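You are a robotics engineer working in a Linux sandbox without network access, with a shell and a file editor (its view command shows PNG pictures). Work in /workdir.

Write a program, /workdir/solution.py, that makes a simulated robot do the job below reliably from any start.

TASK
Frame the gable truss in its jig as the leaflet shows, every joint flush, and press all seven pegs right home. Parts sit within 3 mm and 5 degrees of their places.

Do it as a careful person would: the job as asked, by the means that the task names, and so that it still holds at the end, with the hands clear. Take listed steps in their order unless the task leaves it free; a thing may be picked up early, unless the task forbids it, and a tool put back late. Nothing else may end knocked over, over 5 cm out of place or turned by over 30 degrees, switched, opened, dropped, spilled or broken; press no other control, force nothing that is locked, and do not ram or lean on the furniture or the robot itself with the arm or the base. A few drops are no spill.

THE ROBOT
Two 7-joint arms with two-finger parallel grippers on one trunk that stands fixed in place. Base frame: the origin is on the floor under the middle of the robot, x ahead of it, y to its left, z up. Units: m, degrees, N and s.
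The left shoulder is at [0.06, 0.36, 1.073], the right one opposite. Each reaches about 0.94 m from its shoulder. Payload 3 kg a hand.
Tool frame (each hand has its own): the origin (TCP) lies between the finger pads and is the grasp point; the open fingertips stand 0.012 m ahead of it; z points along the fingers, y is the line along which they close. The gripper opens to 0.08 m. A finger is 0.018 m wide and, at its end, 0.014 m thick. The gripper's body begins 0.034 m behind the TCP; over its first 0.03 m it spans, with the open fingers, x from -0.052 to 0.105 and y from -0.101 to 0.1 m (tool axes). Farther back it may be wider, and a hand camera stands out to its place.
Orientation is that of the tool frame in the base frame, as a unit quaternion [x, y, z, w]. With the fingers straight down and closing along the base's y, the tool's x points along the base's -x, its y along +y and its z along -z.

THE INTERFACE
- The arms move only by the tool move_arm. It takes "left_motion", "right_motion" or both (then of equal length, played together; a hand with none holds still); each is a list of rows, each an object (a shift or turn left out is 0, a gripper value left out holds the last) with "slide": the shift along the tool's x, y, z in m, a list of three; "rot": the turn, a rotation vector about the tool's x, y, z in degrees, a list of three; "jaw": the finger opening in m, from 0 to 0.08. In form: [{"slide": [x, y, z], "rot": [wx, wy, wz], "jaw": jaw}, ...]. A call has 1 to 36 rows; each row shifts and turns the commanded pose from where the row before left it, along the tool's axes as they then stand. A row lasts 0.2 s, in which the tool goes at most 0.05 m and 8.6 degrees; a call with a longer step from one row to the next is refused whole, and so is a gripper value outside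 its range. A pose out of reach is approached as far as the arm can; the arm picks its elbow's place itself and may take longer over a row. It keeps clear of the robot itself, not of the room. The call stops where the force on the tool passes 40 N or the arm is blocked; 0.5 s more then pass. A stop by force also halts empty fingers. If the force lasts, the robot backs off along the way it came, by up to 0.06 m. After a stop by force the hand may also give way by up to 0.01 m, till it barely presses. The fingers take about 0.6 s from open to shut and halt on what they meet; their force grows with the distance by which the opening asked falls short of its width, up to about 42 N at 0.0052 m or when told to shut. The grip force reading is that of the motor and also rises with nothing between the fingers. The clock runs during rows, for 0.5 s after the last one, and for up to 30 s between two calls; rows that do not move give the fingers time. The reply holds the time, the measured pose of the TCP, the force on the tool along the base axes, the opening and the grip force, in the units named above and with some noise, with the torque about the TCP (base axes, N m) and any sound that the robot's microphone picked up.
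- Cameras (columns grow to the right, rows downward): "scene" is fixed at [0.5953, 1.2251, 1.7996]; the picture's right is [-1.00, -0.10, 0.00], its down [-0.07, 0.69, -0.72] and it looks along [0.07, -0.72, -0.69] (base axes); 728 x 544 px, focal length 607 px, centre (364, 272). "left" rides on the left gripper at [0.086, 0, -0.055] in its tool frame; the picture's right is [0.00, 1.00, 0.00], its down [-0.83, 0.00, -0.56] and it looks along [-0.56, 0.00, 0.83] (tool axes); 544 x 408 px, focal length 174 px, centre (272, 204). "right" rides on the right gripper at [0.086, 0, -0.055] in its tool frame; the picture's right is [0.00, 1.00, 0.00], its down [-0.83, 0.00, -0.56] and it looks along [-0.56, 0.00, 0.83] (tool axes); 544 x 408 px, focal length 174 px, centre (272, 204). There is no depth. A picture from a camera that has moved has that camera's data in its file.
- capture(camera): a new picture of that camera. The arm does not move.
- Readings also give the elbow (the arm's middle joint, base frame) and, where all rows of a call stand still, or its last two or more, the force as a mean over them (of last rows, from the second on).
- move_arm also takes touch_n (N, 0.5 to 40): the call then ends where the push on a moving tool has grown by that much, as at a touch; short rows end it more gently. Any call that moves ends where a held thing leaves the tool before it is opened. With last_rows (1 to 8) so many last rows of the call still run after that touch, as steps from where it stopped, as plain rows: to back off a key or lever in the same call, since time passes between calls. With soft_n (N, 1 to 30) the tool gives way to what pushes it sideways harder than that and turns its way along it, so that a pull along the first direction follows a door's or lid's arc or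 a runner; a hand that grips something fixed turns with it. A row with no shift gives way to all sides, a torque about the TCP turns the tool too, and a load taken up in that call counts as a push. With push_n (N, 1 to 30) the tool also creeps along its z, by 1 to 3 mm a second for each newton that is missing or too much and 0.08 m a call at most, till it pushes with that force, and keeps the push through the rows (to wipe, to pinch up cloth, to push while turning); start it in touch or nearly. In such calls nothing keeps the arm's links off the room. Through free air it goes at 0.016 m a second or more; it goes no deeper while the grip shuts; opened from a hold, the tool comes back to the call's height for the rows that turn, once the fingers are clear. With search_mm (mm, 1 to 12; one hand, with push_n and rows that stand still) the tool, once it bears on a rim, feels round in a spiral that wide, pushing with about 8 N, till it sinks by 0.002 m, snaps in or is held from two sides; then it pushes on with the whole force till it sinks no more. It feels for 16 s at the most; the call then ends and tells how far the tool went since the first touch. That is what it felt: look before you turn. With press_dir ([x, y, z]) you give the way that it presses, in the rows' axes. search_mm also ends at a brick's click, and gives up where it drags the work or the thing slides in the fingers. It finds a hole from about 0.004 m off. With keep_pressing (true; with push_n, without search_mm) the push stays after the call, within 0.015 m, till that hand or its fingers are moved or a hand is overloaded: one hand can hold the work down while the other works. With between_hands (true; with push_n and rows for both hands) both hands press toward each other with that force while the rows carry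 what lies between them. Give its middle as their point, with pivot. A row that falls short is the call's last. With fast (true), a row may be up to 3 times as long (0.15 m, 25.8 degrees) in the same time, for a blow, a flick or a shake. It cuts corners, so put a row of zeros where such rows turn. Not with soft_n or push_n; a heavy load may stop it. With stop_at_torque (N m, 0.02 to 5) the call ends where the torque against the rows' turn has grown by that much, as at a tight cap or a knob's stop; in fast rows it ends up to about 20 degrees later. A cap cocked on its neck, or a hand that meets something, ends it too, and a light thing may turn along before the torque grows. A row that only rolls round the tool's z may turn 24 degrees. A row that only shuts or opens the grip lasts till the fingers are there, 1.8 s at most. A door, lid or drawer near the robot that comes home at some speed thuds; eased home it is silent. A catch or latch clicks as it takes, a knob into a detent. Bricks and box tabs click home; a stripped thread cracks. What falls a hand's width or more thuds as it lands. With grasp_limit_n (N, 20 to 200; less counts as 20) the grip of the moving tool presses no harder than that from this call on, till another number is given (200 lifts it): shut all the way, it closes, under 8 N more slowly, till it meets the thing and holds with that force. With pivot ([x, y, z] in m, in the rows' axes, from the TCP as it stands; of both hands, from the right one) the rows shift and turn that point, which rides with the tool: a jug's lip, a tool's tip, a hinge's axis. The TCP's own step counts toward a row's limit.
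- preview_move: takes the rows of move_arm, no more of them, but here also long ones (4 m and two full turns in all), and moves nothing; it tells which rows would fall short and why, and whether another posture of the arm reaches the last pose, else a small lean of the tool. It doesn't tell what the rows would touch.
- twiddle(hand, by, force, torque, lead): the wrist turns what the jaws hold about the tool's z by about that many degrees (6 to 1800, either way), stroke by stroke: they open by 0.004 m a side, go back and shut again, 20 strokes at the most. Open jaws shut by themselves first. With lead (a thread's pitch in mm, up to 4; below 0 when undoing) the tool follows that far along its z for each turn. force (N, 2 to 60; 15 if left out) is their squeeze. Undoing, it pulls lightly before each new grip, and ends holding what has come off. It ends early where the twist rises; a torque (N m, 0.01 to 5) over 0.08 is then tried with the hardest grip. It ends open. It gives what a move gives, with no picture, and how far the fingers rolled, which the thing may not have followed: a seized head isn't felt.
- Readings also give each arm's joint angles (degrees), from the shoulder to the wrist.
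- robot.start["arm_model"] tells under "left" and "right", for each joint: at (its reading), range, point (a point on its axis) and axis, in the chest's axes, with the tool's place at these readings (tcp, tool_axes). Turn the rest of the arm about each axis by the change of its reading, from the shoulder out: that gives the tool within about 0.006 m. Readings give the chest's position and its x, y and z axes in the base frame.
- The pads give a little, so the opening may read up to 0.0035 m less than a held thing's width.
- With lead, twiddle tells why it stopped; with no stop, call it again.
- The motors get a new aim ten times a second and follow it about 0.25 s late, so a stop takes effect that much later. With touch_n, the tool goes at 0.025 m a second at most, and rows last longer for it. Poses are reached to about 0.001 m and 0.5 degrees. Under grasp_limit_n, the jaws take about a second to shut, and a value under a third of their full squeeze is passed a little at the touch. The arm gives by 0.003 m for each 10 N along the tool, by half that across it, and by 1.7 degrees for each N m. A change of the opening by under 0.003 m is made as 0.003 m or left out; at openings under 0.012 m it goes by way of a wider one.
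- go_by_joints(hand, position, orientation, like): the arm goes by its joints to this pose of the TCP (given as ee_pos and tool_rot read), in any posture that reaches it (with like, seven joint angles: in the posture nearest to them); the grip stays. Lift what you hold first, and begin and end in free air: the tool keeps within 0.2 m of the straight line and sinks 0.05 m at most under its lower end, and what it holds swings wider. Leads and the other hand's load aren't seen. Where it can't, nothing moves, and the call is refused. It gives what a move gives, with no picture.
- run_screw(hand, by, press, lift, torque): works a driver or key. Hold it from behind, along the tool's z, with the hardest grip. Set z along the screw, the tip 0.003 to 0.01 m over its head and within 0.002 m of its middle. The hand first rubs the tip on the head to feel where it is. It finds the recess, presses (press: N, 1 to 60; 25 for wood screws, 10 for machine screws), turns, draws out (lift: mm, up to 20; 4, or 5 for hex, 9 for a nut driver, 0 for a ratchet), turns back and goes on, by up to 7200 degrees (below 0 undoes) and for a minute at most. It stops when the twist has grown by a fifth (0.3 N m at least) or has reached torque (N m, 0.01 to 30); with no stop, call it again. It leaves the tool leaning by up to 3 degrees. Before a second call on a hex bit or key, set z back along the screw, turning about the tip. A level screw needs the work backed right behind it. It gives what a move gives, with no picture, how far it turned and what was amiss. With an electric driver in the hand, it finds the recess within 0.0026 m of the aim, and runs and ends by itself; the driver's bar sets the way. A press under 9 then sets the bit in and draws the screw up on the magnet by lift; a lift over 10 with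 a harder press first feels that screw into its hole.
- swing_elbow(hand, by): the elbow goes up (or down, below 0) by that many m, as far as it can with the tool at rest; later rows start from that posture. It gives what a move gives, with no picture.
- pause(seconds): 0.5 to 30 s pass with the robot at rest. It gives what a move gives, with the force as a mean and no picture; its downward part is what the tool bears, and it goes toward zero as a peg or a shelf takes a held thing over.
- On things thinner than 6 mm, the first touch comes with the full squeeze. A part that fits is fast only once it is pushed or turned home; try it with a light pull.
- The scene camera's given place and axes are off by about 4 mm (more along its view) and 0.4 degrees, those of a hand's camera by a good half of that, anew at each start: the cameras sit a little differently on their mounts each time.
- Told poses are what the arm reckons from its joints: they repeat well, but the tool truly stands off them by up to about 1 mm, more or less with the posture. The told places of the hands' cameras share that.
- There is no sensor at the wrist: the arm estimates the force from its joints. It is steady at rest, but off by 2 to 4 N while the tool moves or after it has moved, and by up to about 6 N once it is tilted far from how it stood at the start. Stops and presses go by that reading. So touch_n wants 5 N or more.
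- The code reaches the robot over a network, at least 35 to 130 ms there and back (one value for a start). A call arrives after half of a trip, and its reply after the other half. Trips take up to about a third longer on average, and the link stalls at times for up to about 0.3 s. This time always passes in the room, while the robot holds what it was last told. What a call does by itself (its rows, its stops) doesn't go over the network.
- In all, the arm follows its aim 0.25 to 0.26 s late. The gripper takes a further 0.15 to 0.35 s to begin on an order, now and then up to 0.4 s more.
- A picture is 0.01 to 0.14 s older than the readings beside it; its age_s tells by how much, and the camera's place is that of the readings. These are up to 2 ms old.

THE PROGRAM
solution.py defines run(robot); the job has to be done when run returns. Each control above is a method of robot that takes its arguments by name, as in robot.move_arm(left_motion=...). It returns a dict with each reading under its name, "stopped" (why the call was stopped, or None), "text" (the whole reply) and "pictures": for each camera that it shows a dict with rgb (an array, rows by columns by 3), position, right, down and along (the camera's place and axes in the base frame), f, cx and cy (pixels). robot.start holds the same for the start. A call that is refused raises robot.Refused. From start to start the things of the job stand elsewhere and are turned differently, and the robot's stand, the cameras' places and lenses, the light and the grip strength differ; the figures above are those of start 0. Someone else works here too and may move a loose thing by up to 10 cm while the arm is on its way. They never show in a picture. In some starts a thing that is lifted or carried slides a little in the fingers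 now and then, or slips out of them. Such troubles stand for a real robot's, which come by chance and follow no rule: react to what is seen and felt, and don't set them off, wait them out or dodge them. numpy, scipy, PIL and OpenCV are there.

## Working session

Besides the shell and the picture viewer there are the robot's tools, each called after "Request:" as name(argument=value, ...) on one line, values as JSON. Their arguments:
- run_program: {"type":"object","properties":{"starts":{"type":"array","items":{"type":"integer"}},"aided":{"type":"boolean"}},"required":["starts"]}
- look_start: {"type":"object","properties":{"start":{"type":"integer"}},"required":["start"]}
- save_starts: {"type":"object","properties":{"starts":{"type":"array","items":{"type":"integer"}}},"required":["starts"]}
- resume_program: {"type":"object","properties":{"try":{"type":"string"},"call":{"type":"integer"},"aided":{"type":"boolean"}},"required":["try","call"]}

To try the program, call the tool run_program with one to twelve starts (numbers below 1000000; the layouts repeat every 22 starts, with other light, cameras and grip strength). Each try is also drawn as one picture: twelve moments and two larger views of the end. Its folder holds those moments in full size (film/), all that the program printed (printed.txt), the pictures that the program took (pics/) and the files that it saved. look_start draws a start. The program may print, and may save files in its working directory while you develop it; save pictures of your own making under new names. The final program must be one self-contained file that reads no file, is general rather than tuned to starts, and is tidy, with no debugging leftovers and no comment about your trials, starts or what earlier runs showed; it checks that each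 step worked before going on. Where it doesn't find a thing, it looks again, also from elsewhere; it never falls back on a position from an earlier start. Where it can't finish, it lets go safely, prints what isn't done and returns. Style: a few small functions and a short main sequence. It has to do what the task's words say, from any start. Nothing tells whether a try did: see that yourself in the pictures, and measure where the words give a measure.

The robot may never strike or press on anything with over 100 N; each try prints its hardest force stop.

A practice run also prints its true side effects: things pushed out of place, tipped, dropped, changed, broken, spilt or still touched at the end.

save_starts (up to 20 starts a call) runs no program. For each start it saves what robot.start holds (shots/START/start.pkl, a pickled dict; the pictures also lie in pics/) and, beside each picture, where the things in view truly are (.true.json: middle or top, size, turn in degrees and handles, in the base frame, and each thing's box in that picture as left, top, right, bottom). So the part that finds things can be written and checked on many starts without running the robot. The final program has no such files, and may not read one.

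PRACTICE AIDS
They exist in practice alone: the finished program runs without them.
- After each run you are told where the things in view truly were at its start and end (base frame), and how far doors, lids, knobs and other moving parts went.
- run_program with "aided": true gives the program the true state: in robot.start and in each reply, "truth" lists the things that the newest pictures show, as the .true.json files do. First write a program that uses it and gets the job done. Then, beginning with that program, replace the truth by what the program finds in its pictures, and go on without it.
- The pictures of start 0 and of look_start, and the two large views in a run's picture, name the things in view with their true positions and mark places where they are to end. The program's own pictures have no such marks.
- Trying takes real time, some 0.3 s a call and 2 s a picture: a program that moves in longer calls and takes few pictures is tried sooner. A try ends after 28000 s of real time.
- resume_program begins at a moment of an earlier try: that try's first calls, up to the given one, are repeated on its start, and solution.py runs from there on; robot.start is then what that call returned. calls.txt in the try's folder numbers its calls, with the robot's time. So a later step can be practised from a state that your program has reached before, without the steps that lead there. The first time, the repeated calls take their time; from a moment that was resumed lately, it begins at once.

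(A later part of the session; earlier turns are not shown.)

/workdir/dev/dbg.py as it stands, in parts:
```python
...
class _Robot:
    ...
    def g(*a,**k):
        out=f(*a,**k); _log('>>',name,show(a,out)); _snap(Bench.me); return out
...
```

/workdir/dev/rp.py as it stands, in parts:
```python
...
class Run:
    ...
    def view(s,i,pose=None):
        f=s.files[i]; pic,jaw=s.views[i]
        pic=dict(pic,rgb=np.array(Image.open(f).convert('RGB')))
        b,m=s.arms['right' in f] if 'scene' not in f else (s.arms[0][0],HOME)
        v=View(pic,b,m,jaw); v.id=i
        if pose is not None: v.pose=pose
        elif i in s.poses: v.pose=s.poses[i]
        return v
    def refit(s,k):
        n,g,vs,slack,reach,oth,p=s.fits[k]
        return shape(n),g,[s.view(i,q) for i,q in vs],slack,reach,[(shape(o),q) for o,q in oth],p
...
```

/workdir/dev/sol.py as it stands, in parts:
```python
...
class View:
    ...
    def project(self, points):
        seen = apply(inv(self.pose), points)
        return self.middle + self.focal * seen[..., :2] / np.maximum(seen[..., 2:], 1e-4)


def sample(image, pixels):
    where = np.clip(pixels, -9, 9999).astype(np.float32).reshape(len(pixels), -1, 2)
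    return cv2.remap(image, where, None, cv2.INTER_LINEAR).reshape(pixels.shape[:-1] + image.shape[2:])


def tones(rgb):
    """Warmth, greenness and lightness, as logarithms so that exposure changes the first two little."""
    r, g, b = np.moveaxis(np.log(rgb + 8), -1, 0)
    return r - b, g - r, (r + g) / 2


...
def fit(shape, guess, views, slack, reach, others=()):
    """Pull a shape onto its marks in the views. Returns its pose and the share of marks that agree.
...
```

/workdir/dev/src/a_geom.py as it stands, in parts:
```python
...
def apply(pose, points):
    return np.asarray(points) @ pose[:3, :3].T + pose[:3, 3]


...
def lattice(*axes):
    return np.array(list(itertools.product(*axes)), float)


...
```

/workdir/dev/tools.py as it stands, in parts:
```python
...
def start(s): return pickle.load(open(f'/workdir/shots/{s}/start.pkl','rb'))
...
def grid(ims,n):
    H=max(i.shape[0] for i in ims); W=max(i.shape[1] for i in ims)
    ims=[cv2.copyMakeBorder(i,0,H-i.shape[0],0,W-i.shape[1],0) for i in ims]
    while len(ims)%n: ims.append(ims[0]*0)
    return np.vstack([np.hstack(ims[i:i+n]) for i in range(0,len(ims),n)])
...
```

View /tmp/o.png

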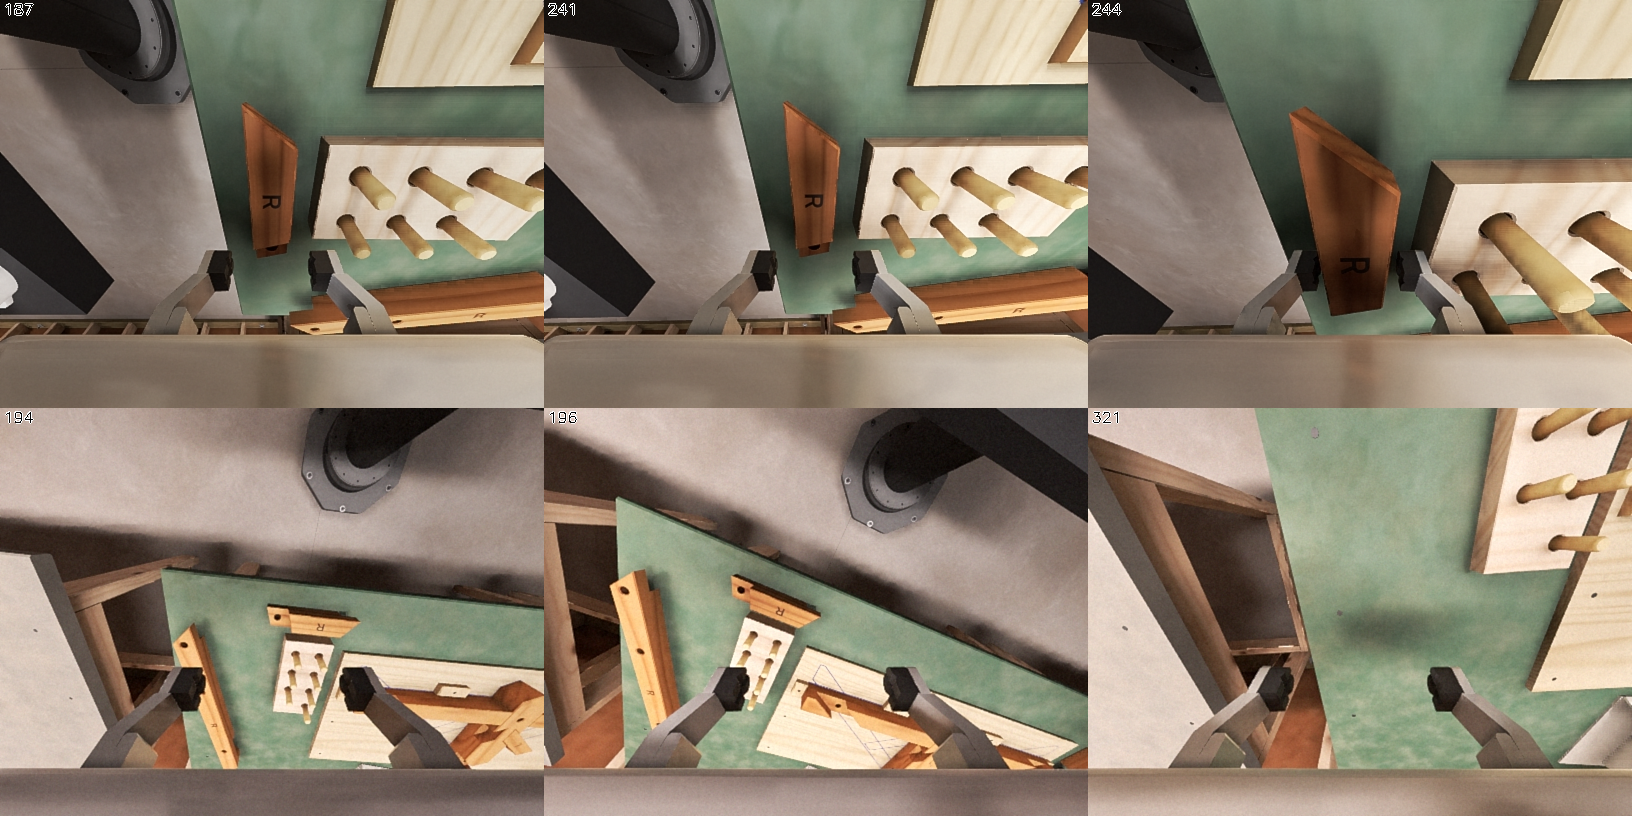

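```bash
cd /workdir/dev; python3 - <<'E'
import json,glob,numpy as np
np.set_printoptions(precision=1,suppress=True,linewidth=200)
J=json.load(open('jigs.json')); print(str(J)[:200])
acc=[]
for s in range(22):
    T={}
    for f in glob.glob(f'/workdir/shots/{s}/pics/*.true.json'):
        for t in json.load(open(f))['things']: T[(t['name'],tuple(t['centre']))]=t
    b=[t for t in T.values() if t['name']=='peg block'][0]; a=np.radians(b['yaw']); R=np.array([[np.cos(a),-np.sin(a)],[np.sin(a),np.cos(a)]])
    P=np.array([(np.array(t['centre'])-b['centre'])[:2]@R*1000 for t in T.values() if t['name']=='oak peg']); P=P[np.lexsort((P[:,1],P[:,0]>0))]
    if len(P)==7: acc.append(P)
    if s<4: print(s,b['size'],b['yaw'],b['foot_top_z'],P.ravel())
print(np.mean(acc,0).ravel(),np.std(acc,0).ravel())
print([ (t['name'],t['size']) for t in T.values()])
E
cat t6.py; cat t9.py
```

```text
{'0': [0.6992862382193807, 0.1376785332430307, 0.7514446279051763], '1': [0.6424706678610127, 0.19570712961065603, 0.7495122607034694], '2': [0.6458092856524027, 0.24931569012624438, 0.749285345701770
from tools import start
from sol import *
import json,time
np.set_printoptions(precision=0,suppress=True,linewidth=150)
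L=json.load(open('jigs.json'))
def truth(s):
    th={}
    for k in (s,s+22):
      if k<40:
        for c in ['scene','left','right']:
            for t in json.load(open(f'../shots/{k}/pics/000_{c}.true.json'))['things']: th.setdefault(t['name'],t)
    return th
def true_pose(t,d):
    o=np.vstack(t.outline); mid=(o.min(0)+o.max(0))/2
    flip={'tie beam':180,'left strut':180}.get(t.name,0)
    return frame(d['centre'],(d['yaw']+flip)*Z)@frame([-mid[0],-mid[1],t.centre[2,3]-.019])@inv(t.centre)
def mk(s):
    r=type('R',(),{'start':start(s)}); b=Bench(r); J=frame([*L[str(s)][:2],.752]); th=truth(s)
    for a in b.arms: a.base=inv(J)
    for t in TIMBERS: b.poses[t]=inv(J)@true_pose(t,th[t.name])
    return b,J,th
if __name__=='__main__':
  for s in range(22):
    b,J,th=mk(s); out=[]; t0=time.time()
    for t in TIMBERS:
        try:
          for k in range(3):
            arm,grip,goal,lifted=plan_carry(b,t); g=inv(t.centre)@grip
            out.append('%s%+d/%+d%s%s'%(arm.side[0],round(g[0,3]*1000),round(-np.degrees(np.arcsin(g[2,0]))),'S'*(not lifted),'>'*(goal is not HOME))); b.poses[t]=goal
            if goal is HOME: break
        except Trouble: out.append('FAIL'); b.poses[t]=HOME
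    print(s,' '.join(out),round(time.time()-t0,1))
from t6 import *
def tpegs(s):
    out=[]
    for k in (s,s+22):
      if k<40:
        for c in ['scene','left','right']:
            for t in json.load(open(f'../shots/{k}/pics/000_{c}.true.json'))['things']:
                if t['name']=='oak peg' and all(norm(np.subtract(t['centre'],o))>.01 for o in out): out.append(t['centre'])
    return out
for s in range(22):
    b,J,th=mk(s); out=[]; t0=time.time(); P=tpegs(s)
    for t in TIMBERS: b.poses[t]=HOME
    P.sort(key=lambda p:norm(p-b.arms[1].shoulder)); pegs=[Peg() for _ in P]
    for p,c in zip(pegs,P): b.poses[p]=inv(J)@frame((*c[:2],.748))
    c=np.mean([b.poses[p][:2,3] for p in pegs],0)*1000 if P else 0
    for p,h in zip(pegs,HOLES):
        try:
          for k in range(3):
            arm,grip,st,goal,tg=plan_peg(b,p,h)
            out.append('%s%+d(%d,%d)%s'%(arm.side[0],round(-np.degrees(np.arcsin(grip[2,0]))),arm.posture(st@grip)[1],arm.posture(goal@grip)[1],'>'*(tg is not h))); b.poses[p]=goal
            if tg is h: break
        except Trouble: out.append('FAIL')
        b.poses[p]=frame(h[1]*[1,1,0])
    print(s,J[:2,3]*1000,c,' '.join(out).replace('+0(0,0)',''),round(time.time()-t0,1))Traceback (most recent call last):
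  File "<stdin>", line 9, in <module>
IndexError: list index out of range
```

```bash
cd /workdir/dev; python3 - <<'E'
import json,glob,numpy as np
np.set_printoptions(precision=1,suppress=True,linewidth=200)
acc=[]
for s in range(40):
    T={}
    for f in glob.glob(f'/workdir/shots/{s}/pics/*.true.json'):
        for t in json.load(open(f))['things']: T[(t['name'],tuple(t['centre']))]=t
    b=[t for t in T.values() if t['name']=='peg block']
    if not b: print('no',s,end=' '); continue
    b=b[0]; a=np.radians(b['yaw']); R=np.array([[np.cos(a),-np.sin(a)],[np.sin(a),np.cos(a)]])
    P=np.array([(np.array(t['centre'])-b['centre'])[:2]@R*1000 for t in T.values() if t['name']=='oak peg'])
    if len(P)==7: P=P[np.lexsort((P[:,1],P[:,0]>0))]; acc.append(P)
    if s<2: print(s,b['size'],b['yaw'],b['foot_top_z'],P.ravel())
print(np.mean(acc,0).ravel(),np.std(acc,0).ravel())
E
```

```text
no 0 1 [0.085, 0.18, 0.028] -91.0 [0.74, 0.768] [-20.9 -64.4 -20.6 -21.4 -20.4  21.6 -20.1  64.7  21.1 -63.6  21.4 -20.6  21.6  22.4]
no 32 [-20.9 -64.4 -21.  -21.5 -20.9  21.4 -20.9  64.4  21.  -64.4  21.1 -21.4  21.1  21.6] [0.4 0.4 0.3 0.4 0.4 0.4 0.5 0.4 0.3 0.5 0.3 0.5 0.4 0.5]
```

```bash
cd /workdir/dev; python3 - <<'E'
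from rp import *
ims=[]
for n,ids in (('14.1',None),('14.2',None),('12',None)):
    r=Run(n); L=[i for i in sorted(r.files) if 'left' in r.files[i]]
    print(n,L[-30:])
    for i in (L[-1],L[-4],L[-11]):
        im=cv2.imread(r.files[i]); cv2.putText(im,n+' '+str(i),(3,14),0,.5,(0,0,255),1); ims.append(im)
cv2.imwrite('/tmp/o.png',grid(ims,3))
# board colour per view
for n in ('9','14.0','14.1','14.2','14.3','14.4','14.5'):
    r=Run(n)
    for side in ('left','right'):
        out=[]
        for i in [i for i in sorted(r.files) if side in r.files[i]][:8]:
            v=r.view(i); P=lattice(np.arange(.05,.24,.01),np.arange(-.3,.3,.01),[0]); px=v.project(P); ok=sample(v.free,px)>0
            if ok.sum()<50: continue
            c=np.median(sample(v.rgb,px[ok]),0); w,g,l=tones(c); out.append('%.2f/%.2f/%d'%(w,g,c[0]))
        print(n,side,' '.join(out))
E
```

```text
14.1 [440, 444, 448, 464, 471, 475, 479, 483, 487, 491, 495, 511, 518, 522, 526, 530, 534, 538, 542, 549, 557, 564, 568, 572, 576, 580, 584, 588, 595, 597]
14.2 [387, 391, 395, 399, 414, 421, 425, 429, 433, 438, 440, 442, 453, 460, 464, 468, 472, 476, 480, 484, 499, 506, 510, 514, 518, 522, 526, 530, 537, 539]
12 []Traceback (most recent call last):
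  File "<stdin>", line 6, in <module>
IndexError: list index out of range
```

View /tmp/o.png

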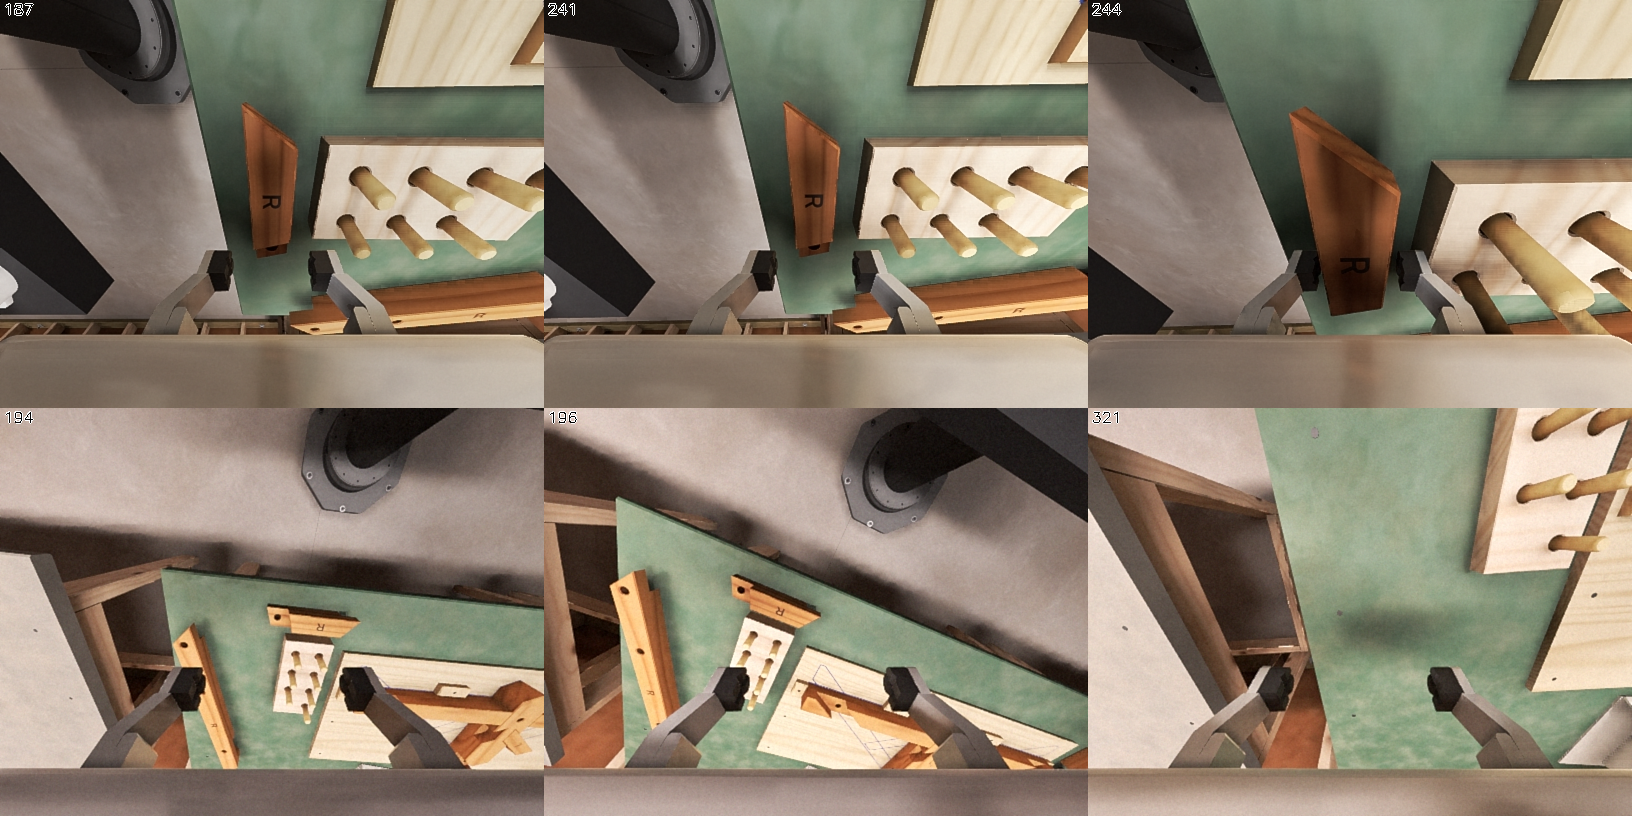

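```bash
cd /workdir/dev; python3 - <<'E'
from rp import *
ims=[]
for n,ids in (('14.1',(588,595,597)),('14.2',(530,537,539))):
    r=Run(n)
    for i in ids:
        im=cv2.imread(r.files[i])[:345]; cv2.putText(im,n+' '+str(i),(3,14),0,.5,(0,0,255),1); ims.append(im)
cv2.imwrite('/tmp/o.png',grid(ims,3))
for n in ('9','14.0','14.1','14.2','14.3','14.4','14.5'):
    r=Run(n)
    for side in ('left','right'):
        out=[]
        for i in [i for i in sorted(r.files) if side in r.files[i]][:7]:
            v=r.view(i); P=lattice(np.arange(.05,.24,.01),np.arange(-.3,.3,.01),[0]); px=v.project(P); ok=sample(v.free,px)>0
            if ok.sum()<50: continue
            c=np.median(sample(v.rgb,px[ok]),0); w,g,l=tones(c); out.append('%.2f/%.2f/%d'%(w,g,c[0]))
        print(n,side,' '.join(out))
E
```

```text
9 left 0.21/-0.07/232 0.26/-0.09/226 0.26/-0.09/222 0.25/-0.08/218 0.25/-0.09/218 0.22/-0.08/221
9 right 0.21/-0.07/246 0.26/-0.09/218 0.21/-0.06/252 0.21/-0.07/252 0.22/-0.08/237 0.23/-0.08/247 0.22/-0.07/242
14.0 left 0.22/-0.07/216 0.25/-0.08/204 0.24/-0.08/213 0.23/-0.07/212 0.23/-0.08/201 0.21/-0.07/216
14.0 right 0.26/-0.10/213 0.27/-0.11/206 0.27/-0.11/215 0.27/-0.11/234 0.27/-0.11/221
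14.1 left 0.19/-0.06/221 0.21/-0.07/215 0.20/-0.07/224 0.20/-0.06/224 0.19/-0.07/224 0.15/-0.03/254 0.18/-0.05/235
14.1 right 0.23/-0.09/251 0.25/-0.11/233 0.23/-0.09/251 0.24/-0.10/232 0.24/-0.11/222 0.62/-0.23/230 0.21/-0.08/253
14.2 left 0.13/-0.02/232 0.17/-0.03/224 0.14/-0.03/210 0.14/-0.03/223 0.14/-0.02/218 0.12/-0.02/192
14.2 right 0.19/-0.05/248 0.14/-0.01/253 0.22/-0.06/240 0.20/-0.05/252 0.19/-0.05/252 0.13/-0.01/254
14.3 left 0.13/-0.04/214 0.16/-0.05/195 0.15/-0.05/211 0.15/-0.04/198 0.15/-0.04/215 0.13/-0.04/229
14.3 right 0.12/-0.03/226 0.12/-0.03/229 0.14/-0.04/229 0.13/-0.03/219 0.13/-0.04/237 0.14/-0.04/230 0.13/-0.03/218
14.4 left 0.16/-0.06/218 0.21/-0.08/197 0.20/-0.07/194 0.19/-0.07/215 0.19/-0.07/215 0.16/-0.06/237
14.4 right 0.14/-0.04/218 0.16/-0.05/214 0.17/-0.05/213 0.16/-0.05/213 0.15/-0.05/232 0.17/-0.05/235 0.22/-0.09/218
14.5 left 0.24/-0.08/216 0.29/-0.08/214 0.26/-0.08/203 0.25/-0.07/215 0.26/-0.08/231 0.22/-0.07/230
14.5 right 0.24/-0.06/245 0.26/-0.07/227 0.27/-0.07/228 0.26/-0.07/203 0.25/-0.07/213 0.18/-0.02/254 0.22/-0.04/254
```

View /tmp/o.png

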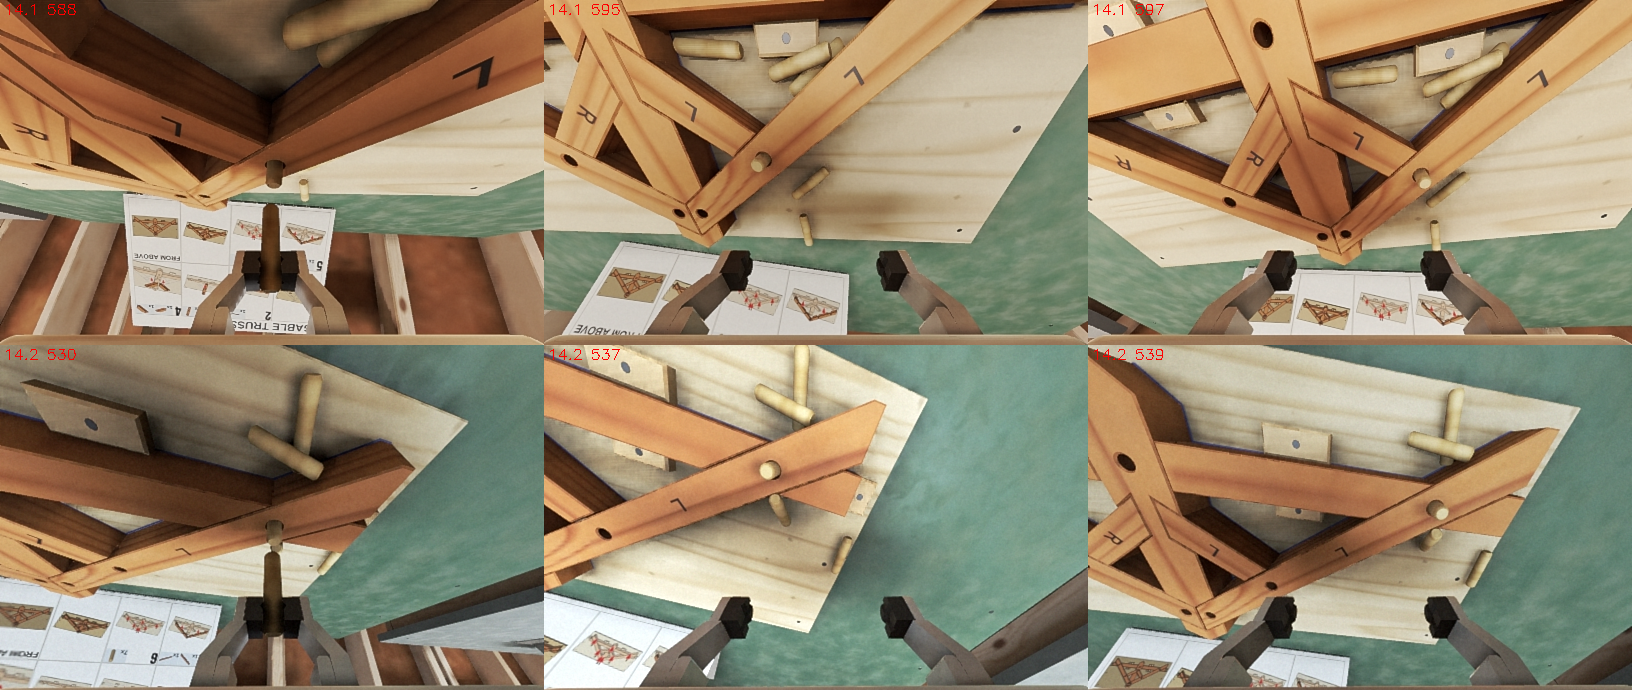

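```bash
cd /workdir/dev; cat > t13.py <<'E'
from rp import *
R={}
def cast(n,side):
    r=R.setdefault(n,Run(n)); out=[]
    for i in [i for i in sorted(r.files) if side in r.files[i] and i<23][-4:]:
        v=r.view(i); P=lattice(np.arange(.05,.24,.01),np.arange(-.3,.3,.01),[0]); px=v.project(P); ok=sample(v.free,px)>0
        c=sample(v.rgb,px[ok]); out.append(c[c.max(1)<250])
    c=np.median(np.vstack(out),0); g=np.array([220,206,180])/c
    return g/g[1]
def get(n,i):
    r=R.setdefault(n,Run(n)); v=r.view(i); side='left' if 'left' in r.files[i] else 'right'
    v.rgb=np.float32(v.rgb*cast(n if n!='13' else '9',side)); return v
if __name__=='__main__':
  ims=[]
  for n,i in (('14.1',595),('14.1',597),('14.2',537),('14.2',530),('13',202),('14.2',237),('14.4',221),('14.5',108)):
    v=get(n,i); w,g,l=tones(cv2.GaussianBlur(v.rgb,(0,0),.7))
    y=w+g; t=(y+g-np.interp(l,(4.4,5,5.5),(.22,.17,.09)))
    ims+=[np.uint8(np.clip(v.rgb[:,:,::-1],0,255))[:300,72:472],cv2.applyColorMap(np.uint8(np.clip(t*1000+128,0,255)),cv2.COLORMAP_JET)[:300,72:472]]
  cv2.imwrite('/tmp/o.png',grid(ims,4))
E
python3 t13.py
```

```text
(no output)
```

View /tmp/o.png

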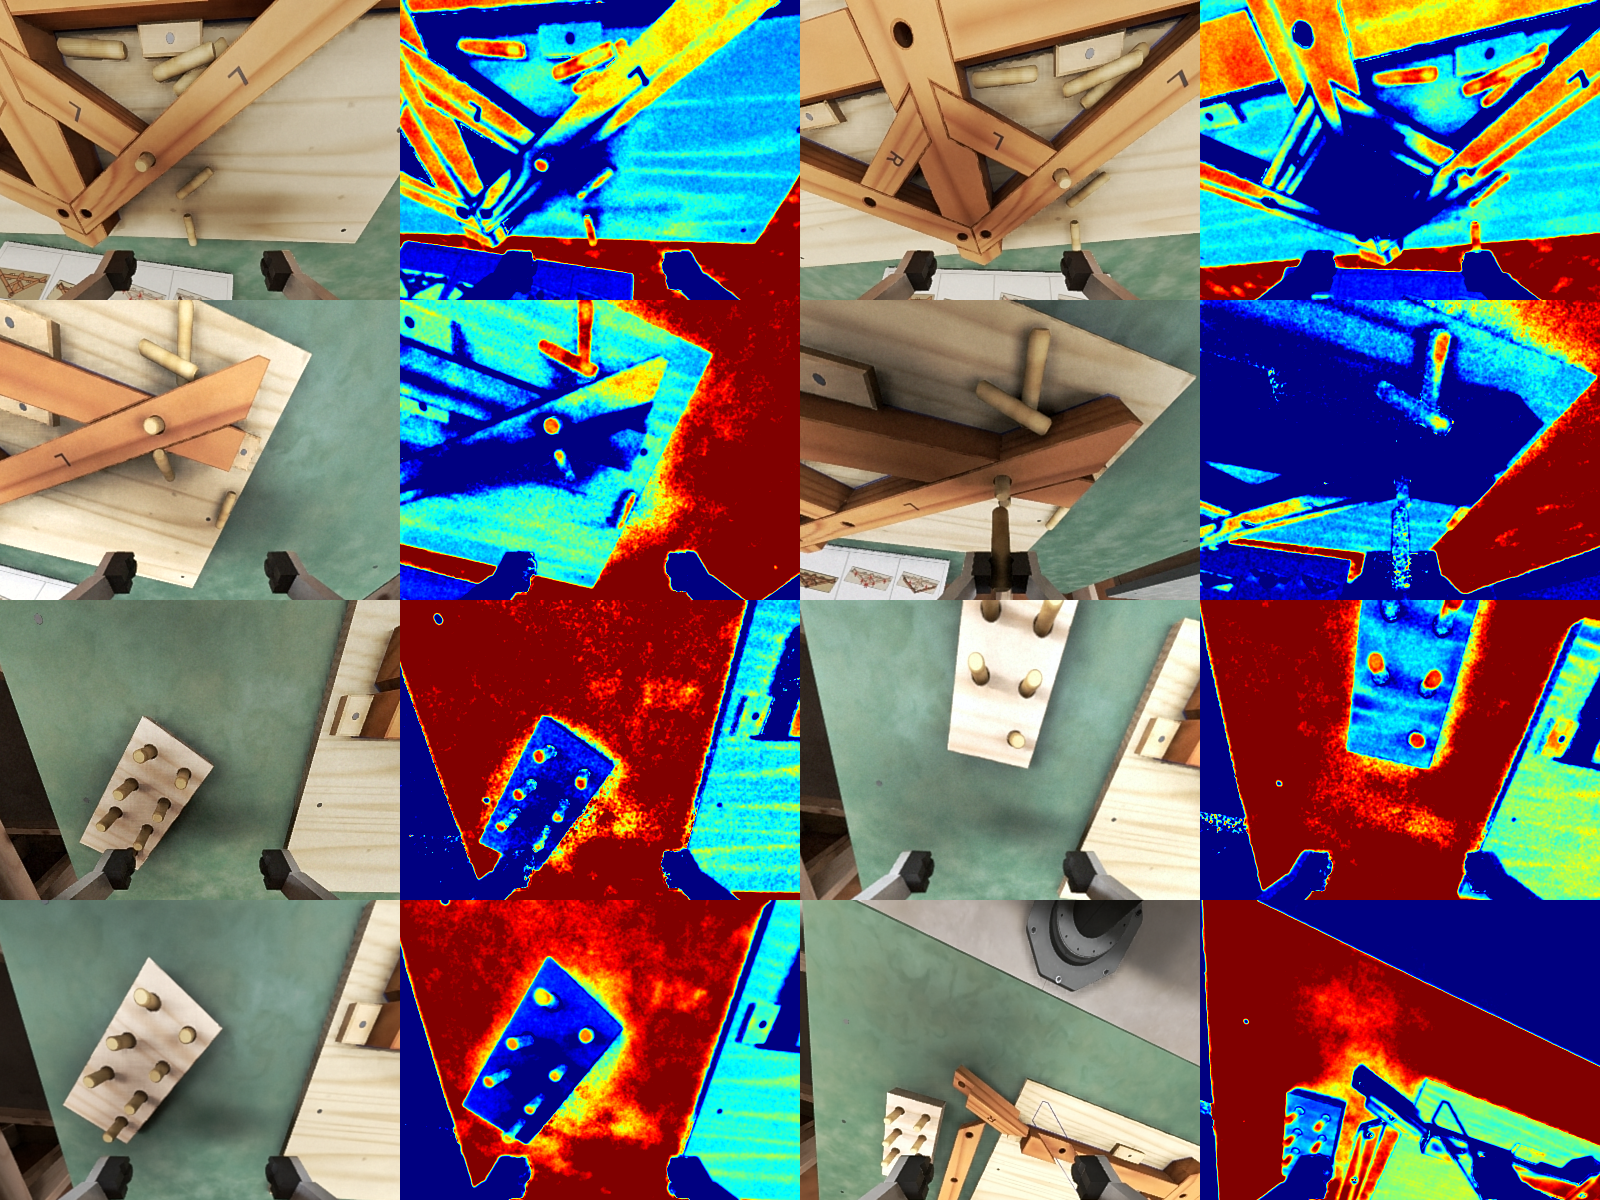

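```bash
cd /workdir/dev; cat > t14.py <<'E'
from t13 import *
import json
def mask(v,pose,z0,z1,r):
    P=np.array([[r*np.cos(a),r*np.sin(a),z] for a in np.linspace(0,6.28,12) for z in (z0,z1)])/1000
    m=np.zeros(v.free.shape,np.uint8); q=v.project(apply(pose,P))
    if abs(q).max()<5000: cv2.fillConvexPoly(m,cv2.convexHull(np.int32(q.round())),1)
    return m
D=[]
def add(v,m,lab,n):
    c=cv2.GaussianBlur(v.rgb,(0,0),.7)[(m>0)&(v.free>0)]
    if len(c): c=c[np.random.randint(len(c),size=n)]; D.append(np.c_[np.transpose(tones(c)),np.full(n,lab)])
for n in ('13','14.0','14.1','14.2','14.3','14.4','14.5'):
    r=R.setdefault(n,Run(n)); first=None
    for k,f in enumerate(r.fits):
        if f[0] in('stub','peg'):
            sh,g,vs,slack,reach,oth,p=r.refit(k); first=first or vs[0].id
            if fit(sh,p,vs,slack,2,oth)[1]<.85: continue
            v=get(n,vs[0].id); v.pose=vs[0].pose
            add(v,mask(v,p,28,53,3.5),1,40)
            if f[0]=='stub' and p[2,3]<0: add(v,mask(v,p,20,20,15)&(1-mask(v,p,18,58,9)),2,60)
    for i in [i for i in sorted(r.files) if 'scene' not in r.files[i] and i<(first or 999)][::2]:
        v=get(n,i); m=np.zeros(v.free.shape,np.uint8); px=np.int32(v.project(lattice(np.arange(-.2,.27,.003),np.arange(-.37,.6,.003),[0]))); px=px[(px>=0).all(1)&(px<[544,408]).all(1)]; m[px[:,1],px[:,0]]=1
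        add(v,m,0,300)
for n,i,pts in (('14.1',595,[(140,46,190,49),(235,72,275,52),(256,192,278,174),(260,220,264,238)]),('14.1',597,[(255,78,300,75),(345,88,385,66),(345,200,370,178),(348,226,348,244)]),('14.2',537,[(257,8,257,50),(218,46,260,70),(296,220,303,198),(224,123,228,127)]),('14.2',539,[(368,52,365,90),(328,94,378,107),(384,237,397,210)]),('14.2',530,[(312,38,304,90),(256,88,312,120)])):
    v=get(n,i)
    for a in pts:
        m=np.zeros(v.free.shape,np.uint8); cv2.line(m,a[:2],a[2:],1,3); add(v,m,3,150)
D=np.vstack(D); np.save('col.npy',D)
ims=[]
for (f,g) in ((lambda d:(d[:,2]-3)/2.7,lambda d:(d[:,0]+d[:,1])/.9),(lambda d:(d[:,2]-3)/2.7,lambda d:(.2-d[:,1])/1),(lambda d:(d[:,0]+d[:,1])/.9,lambda d:(.2-d[:,1])/1)):
    im=np.full((540,540,3),255,np.uint8); E=D[np.random.permutation(len(D))]
    for x,y,l in zip(f(E),g(E),E[:,3]):
        if 0<x<1 and 0<y<1: im[539-int(y*540),int(x*540)]=[(150,150,150),(0,0,255),(255,0,0),(0,160,0)][int(l)]
    ims.append(im)
cv2.imwrite('/tmp/o.png',grid(ims,3)); print(np.bincount(np.int32(D[:,3])))
E
python3 t14.py
```

```text
[54900  5240  1740  2550]
```

View /tmp/o.png

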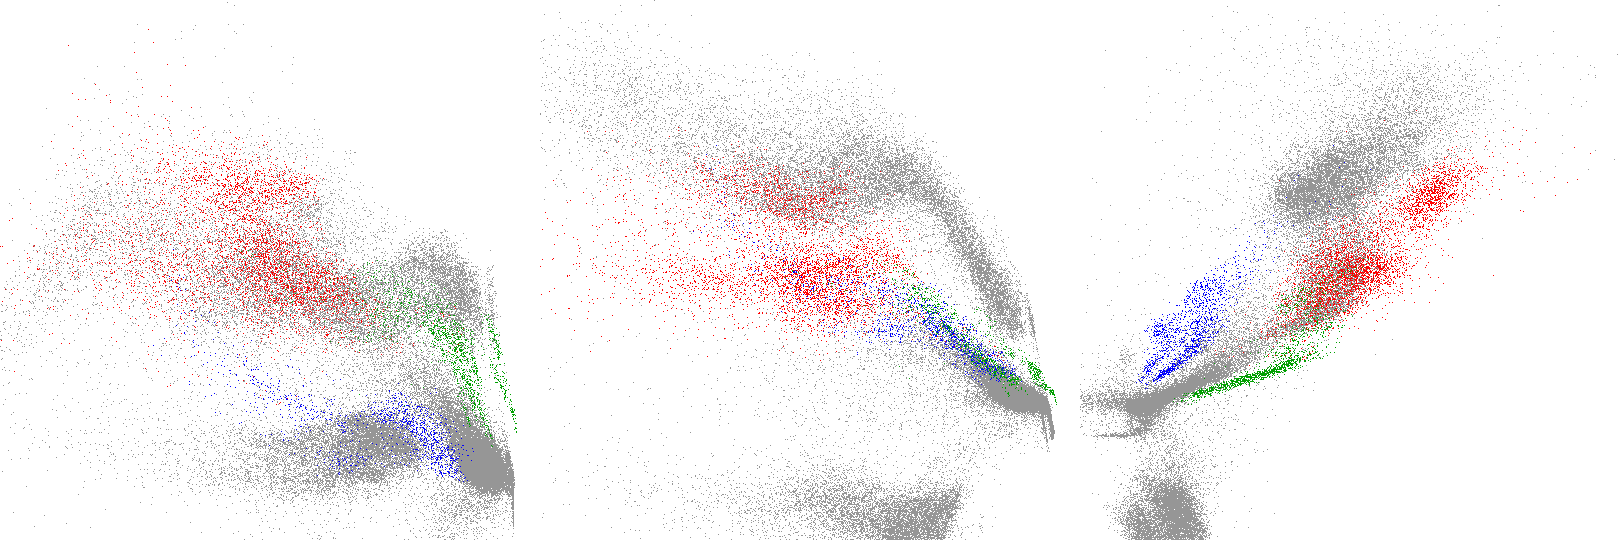

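```bash
cd /workdir/dev; cat > t15.py <<'E'
from t13 import *
from scipy.optimize import minimize
D=np.load('col.npy'); F=np.c_[D[:,0],D[:,1],np.maximum(D[:,2]-4.8,0),np.ones(len(D))]; y=np.isin(D[:,3],(1,3))*2-1.
w=np.array([1,1,2,4])[np.int32(D[:,3])]
def f(p):
    s=-np.log(np.exp(-np.clip(F@p.reshape(-1,4).T,-40,40)).sum(1)); return (w*np.logaddexp(0,-y*s)).sum()/w.sum()+1e-6*(p**2).sum()
r=minimize(f,np.array([20,15,0,-6, 20,40,0,-2.]),method='L-BFGS-B'); W=r.x.reshape(-1,4); np.set_printoptions(precision=2); print(r.fun,W,W/W[:,:1])
s=(F@W.T).min(1)
for l in range(4): print(l,(s[D[:,3]==l]>0).mean())
ims=[]
for n,i in (('14.1',595),('14.1',597),('14.2',537),('14.2',530),('13',202),('14.2',237),('14.4',221),('14.5',108)):
    v=get(n,i); a,g,l=tones(cv2.GaussianBlur(v.rgb,(0,0),.7)); t=(np.dstack([a,g,np.maximum(l-4.8,0),1+0*l])@W.T).min(2)
    ims+=[np.uint8(np.clip(v.rgb[:,:,::-1],0,255))[:300,72:472],cv2.cvtColor(np.uint8(np.clip(t*64+128,0,255)),cv2.COLOR_GRAY2BGR)[:300,72:472]]
cv2.imwrite('/tmp/o.png',grid(ims[1::2],4))
E
python3 t15.py
```

```text
0.13834486701875312 [[ 55.51  55.26  12.5  -19.39]
 [ 21.02  75.34 -16.19  11.6 ]] [[ 1.    1.    0.23 -0.35]
 [ 1.    3.58 -0.77  0.55]]
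0 0.029453551912568307
1 0.8366412213740458
2 0.0022988505747126436
3 0.8850980392156863
```

View /tmp/o.png

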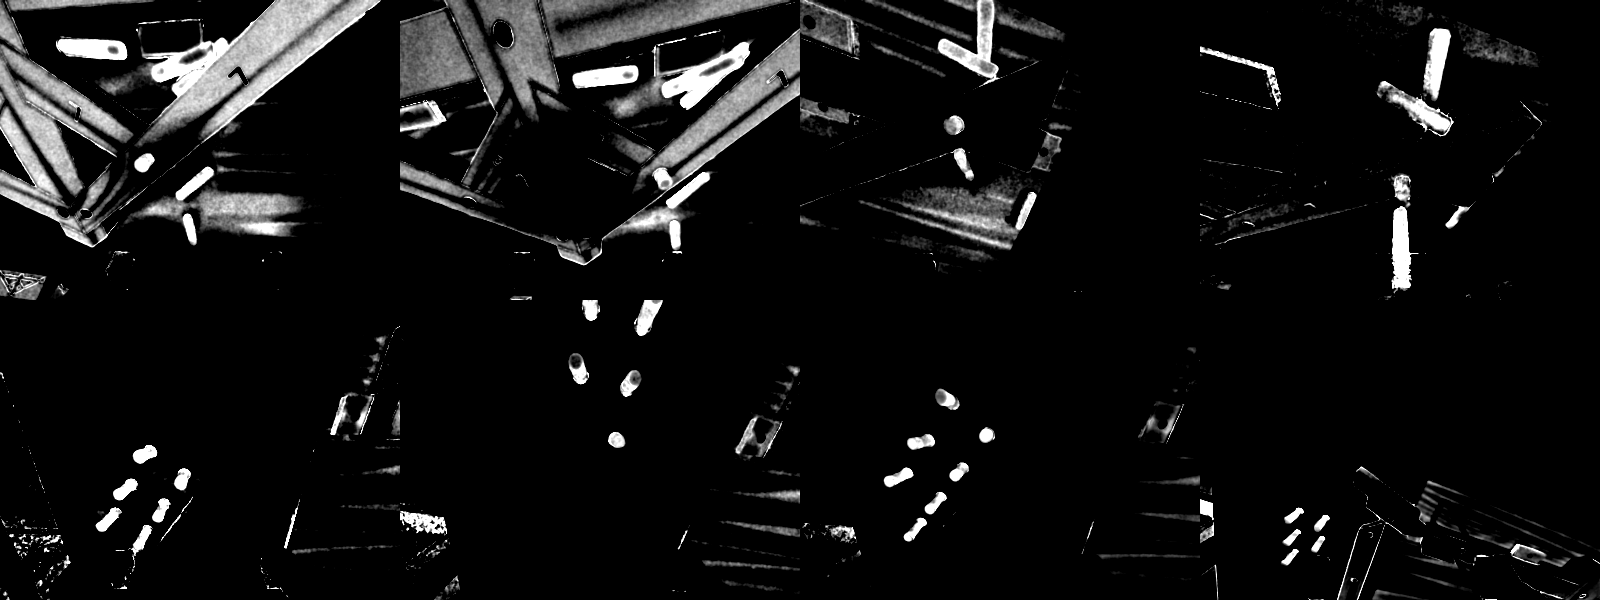

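```bash
cd /workdir/dev; python3 - <<'E'
from rp import *
import re
for n in ('13','14.1','14.2','14.3','14.4'):
    r=Run(n); print(n,end=': ')
    for l in open(r.dir+'/log.txt'):
        if 'snap' in l:
            p=np.array(l.split('[')[1].split(']')[0].split(),float)/1000; b=r.arms[l.split()[1]=='r'][0]
            print(l.split()[1],'%.1f/%.1f'%(p[2]*1000,apply(inv(b),p)[2]*1000-752),'F'+l.split('F [')[1].split(']')[0].split(',')[2],end=' | ')
    print()
E
python3 - <<'E'
from tools import *
m=start(0)['arm_model']['left']
for k in ('at','point','axis','tcp','tool_axes'): print(k,m[k])
import cv2
f=sorted(glob.glob('/workdir/runs/014_start3/film/*'))
print(f[:3],len(f))
ims=[cv2.imread(x) for x in f]; print(ims[0].shape)
cv2.imwrite('/tmp/o.png',grid([cv2.resize(i[60:360,250:600],None,fx=1.5,fy=1.5,interpolation=cv2.INTER_CUBIC) for i in ims[1:12:2]],3))
E
```

```text
13: l 70.4/69.1 F 10.5 | l 70.2/68.6 F 13.8 | l 70.4/68.6 F 0.2 | r 70.4/67.6 F 19.2 | l 70.9/69.0 F 8.6 | r 70.3/67.6 F 21.6 | r 71.0/68.4 F 15.6 | 
14.1: l 72.2/69.6 F 10.6 | l 104.3/101.7 F 14.0 | 
14.2: l 102.4/102.7 F 20.4 | 
14.3: l 69.1/68.1 F 11.9 | l 68.9/68.3 F 11.4 | l 69.6/69.2 F 16.0 | l 68.9/68.8 F 12.0 | l 69.0/68.7 F 16.9 | l 68.6/68.7 F -0.4 | l 67.7/68.5 F 11.7 | 
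14.4: l 67.9/68.0 F 17.6 | l 69.7/69.6 F 12.7 | 
at [21.84, -1.23, 6.65, 117.84, 0.11, 63.45, 28.42]
point [[0.06, 0.36, 0.0], [0.06, 0.36, 0.0], [0.0537, 0.3625, 0.3159], [0.1262, 0.3232, 0.3177], [0.4605, 0.142, 0.2194], [0.4605, 0.142, 0.2194], [0.5378, 0.1002, 0.1123]]
axis [[0.0, 0.0, -1.0], [0.372, 0.9282, 0.0], [0.02, -0.008, -0.9998], [0.4771, 0.8789, 0.0025], [-0.7863, 0.4255, 0.448], [0.4763, 0.8793, 0.0008], [0.0007, -0.0013, 1.0]]
tcp [0.5377, 0.1003, 0.0123]
tool_axes [[-1.0, 0.0005, 0.0007], [0.0005, 1.0, 0.0013], [-0.0007, 0.0013, -1.0]]
['/workdir/runs/014_start3/film/00_0s.png', '/workdir/runs/014_start3/film/01_42s.png', '/workdir/runs/014_start3/film/02_71s.png'] 12
(400, 640, 3)
```

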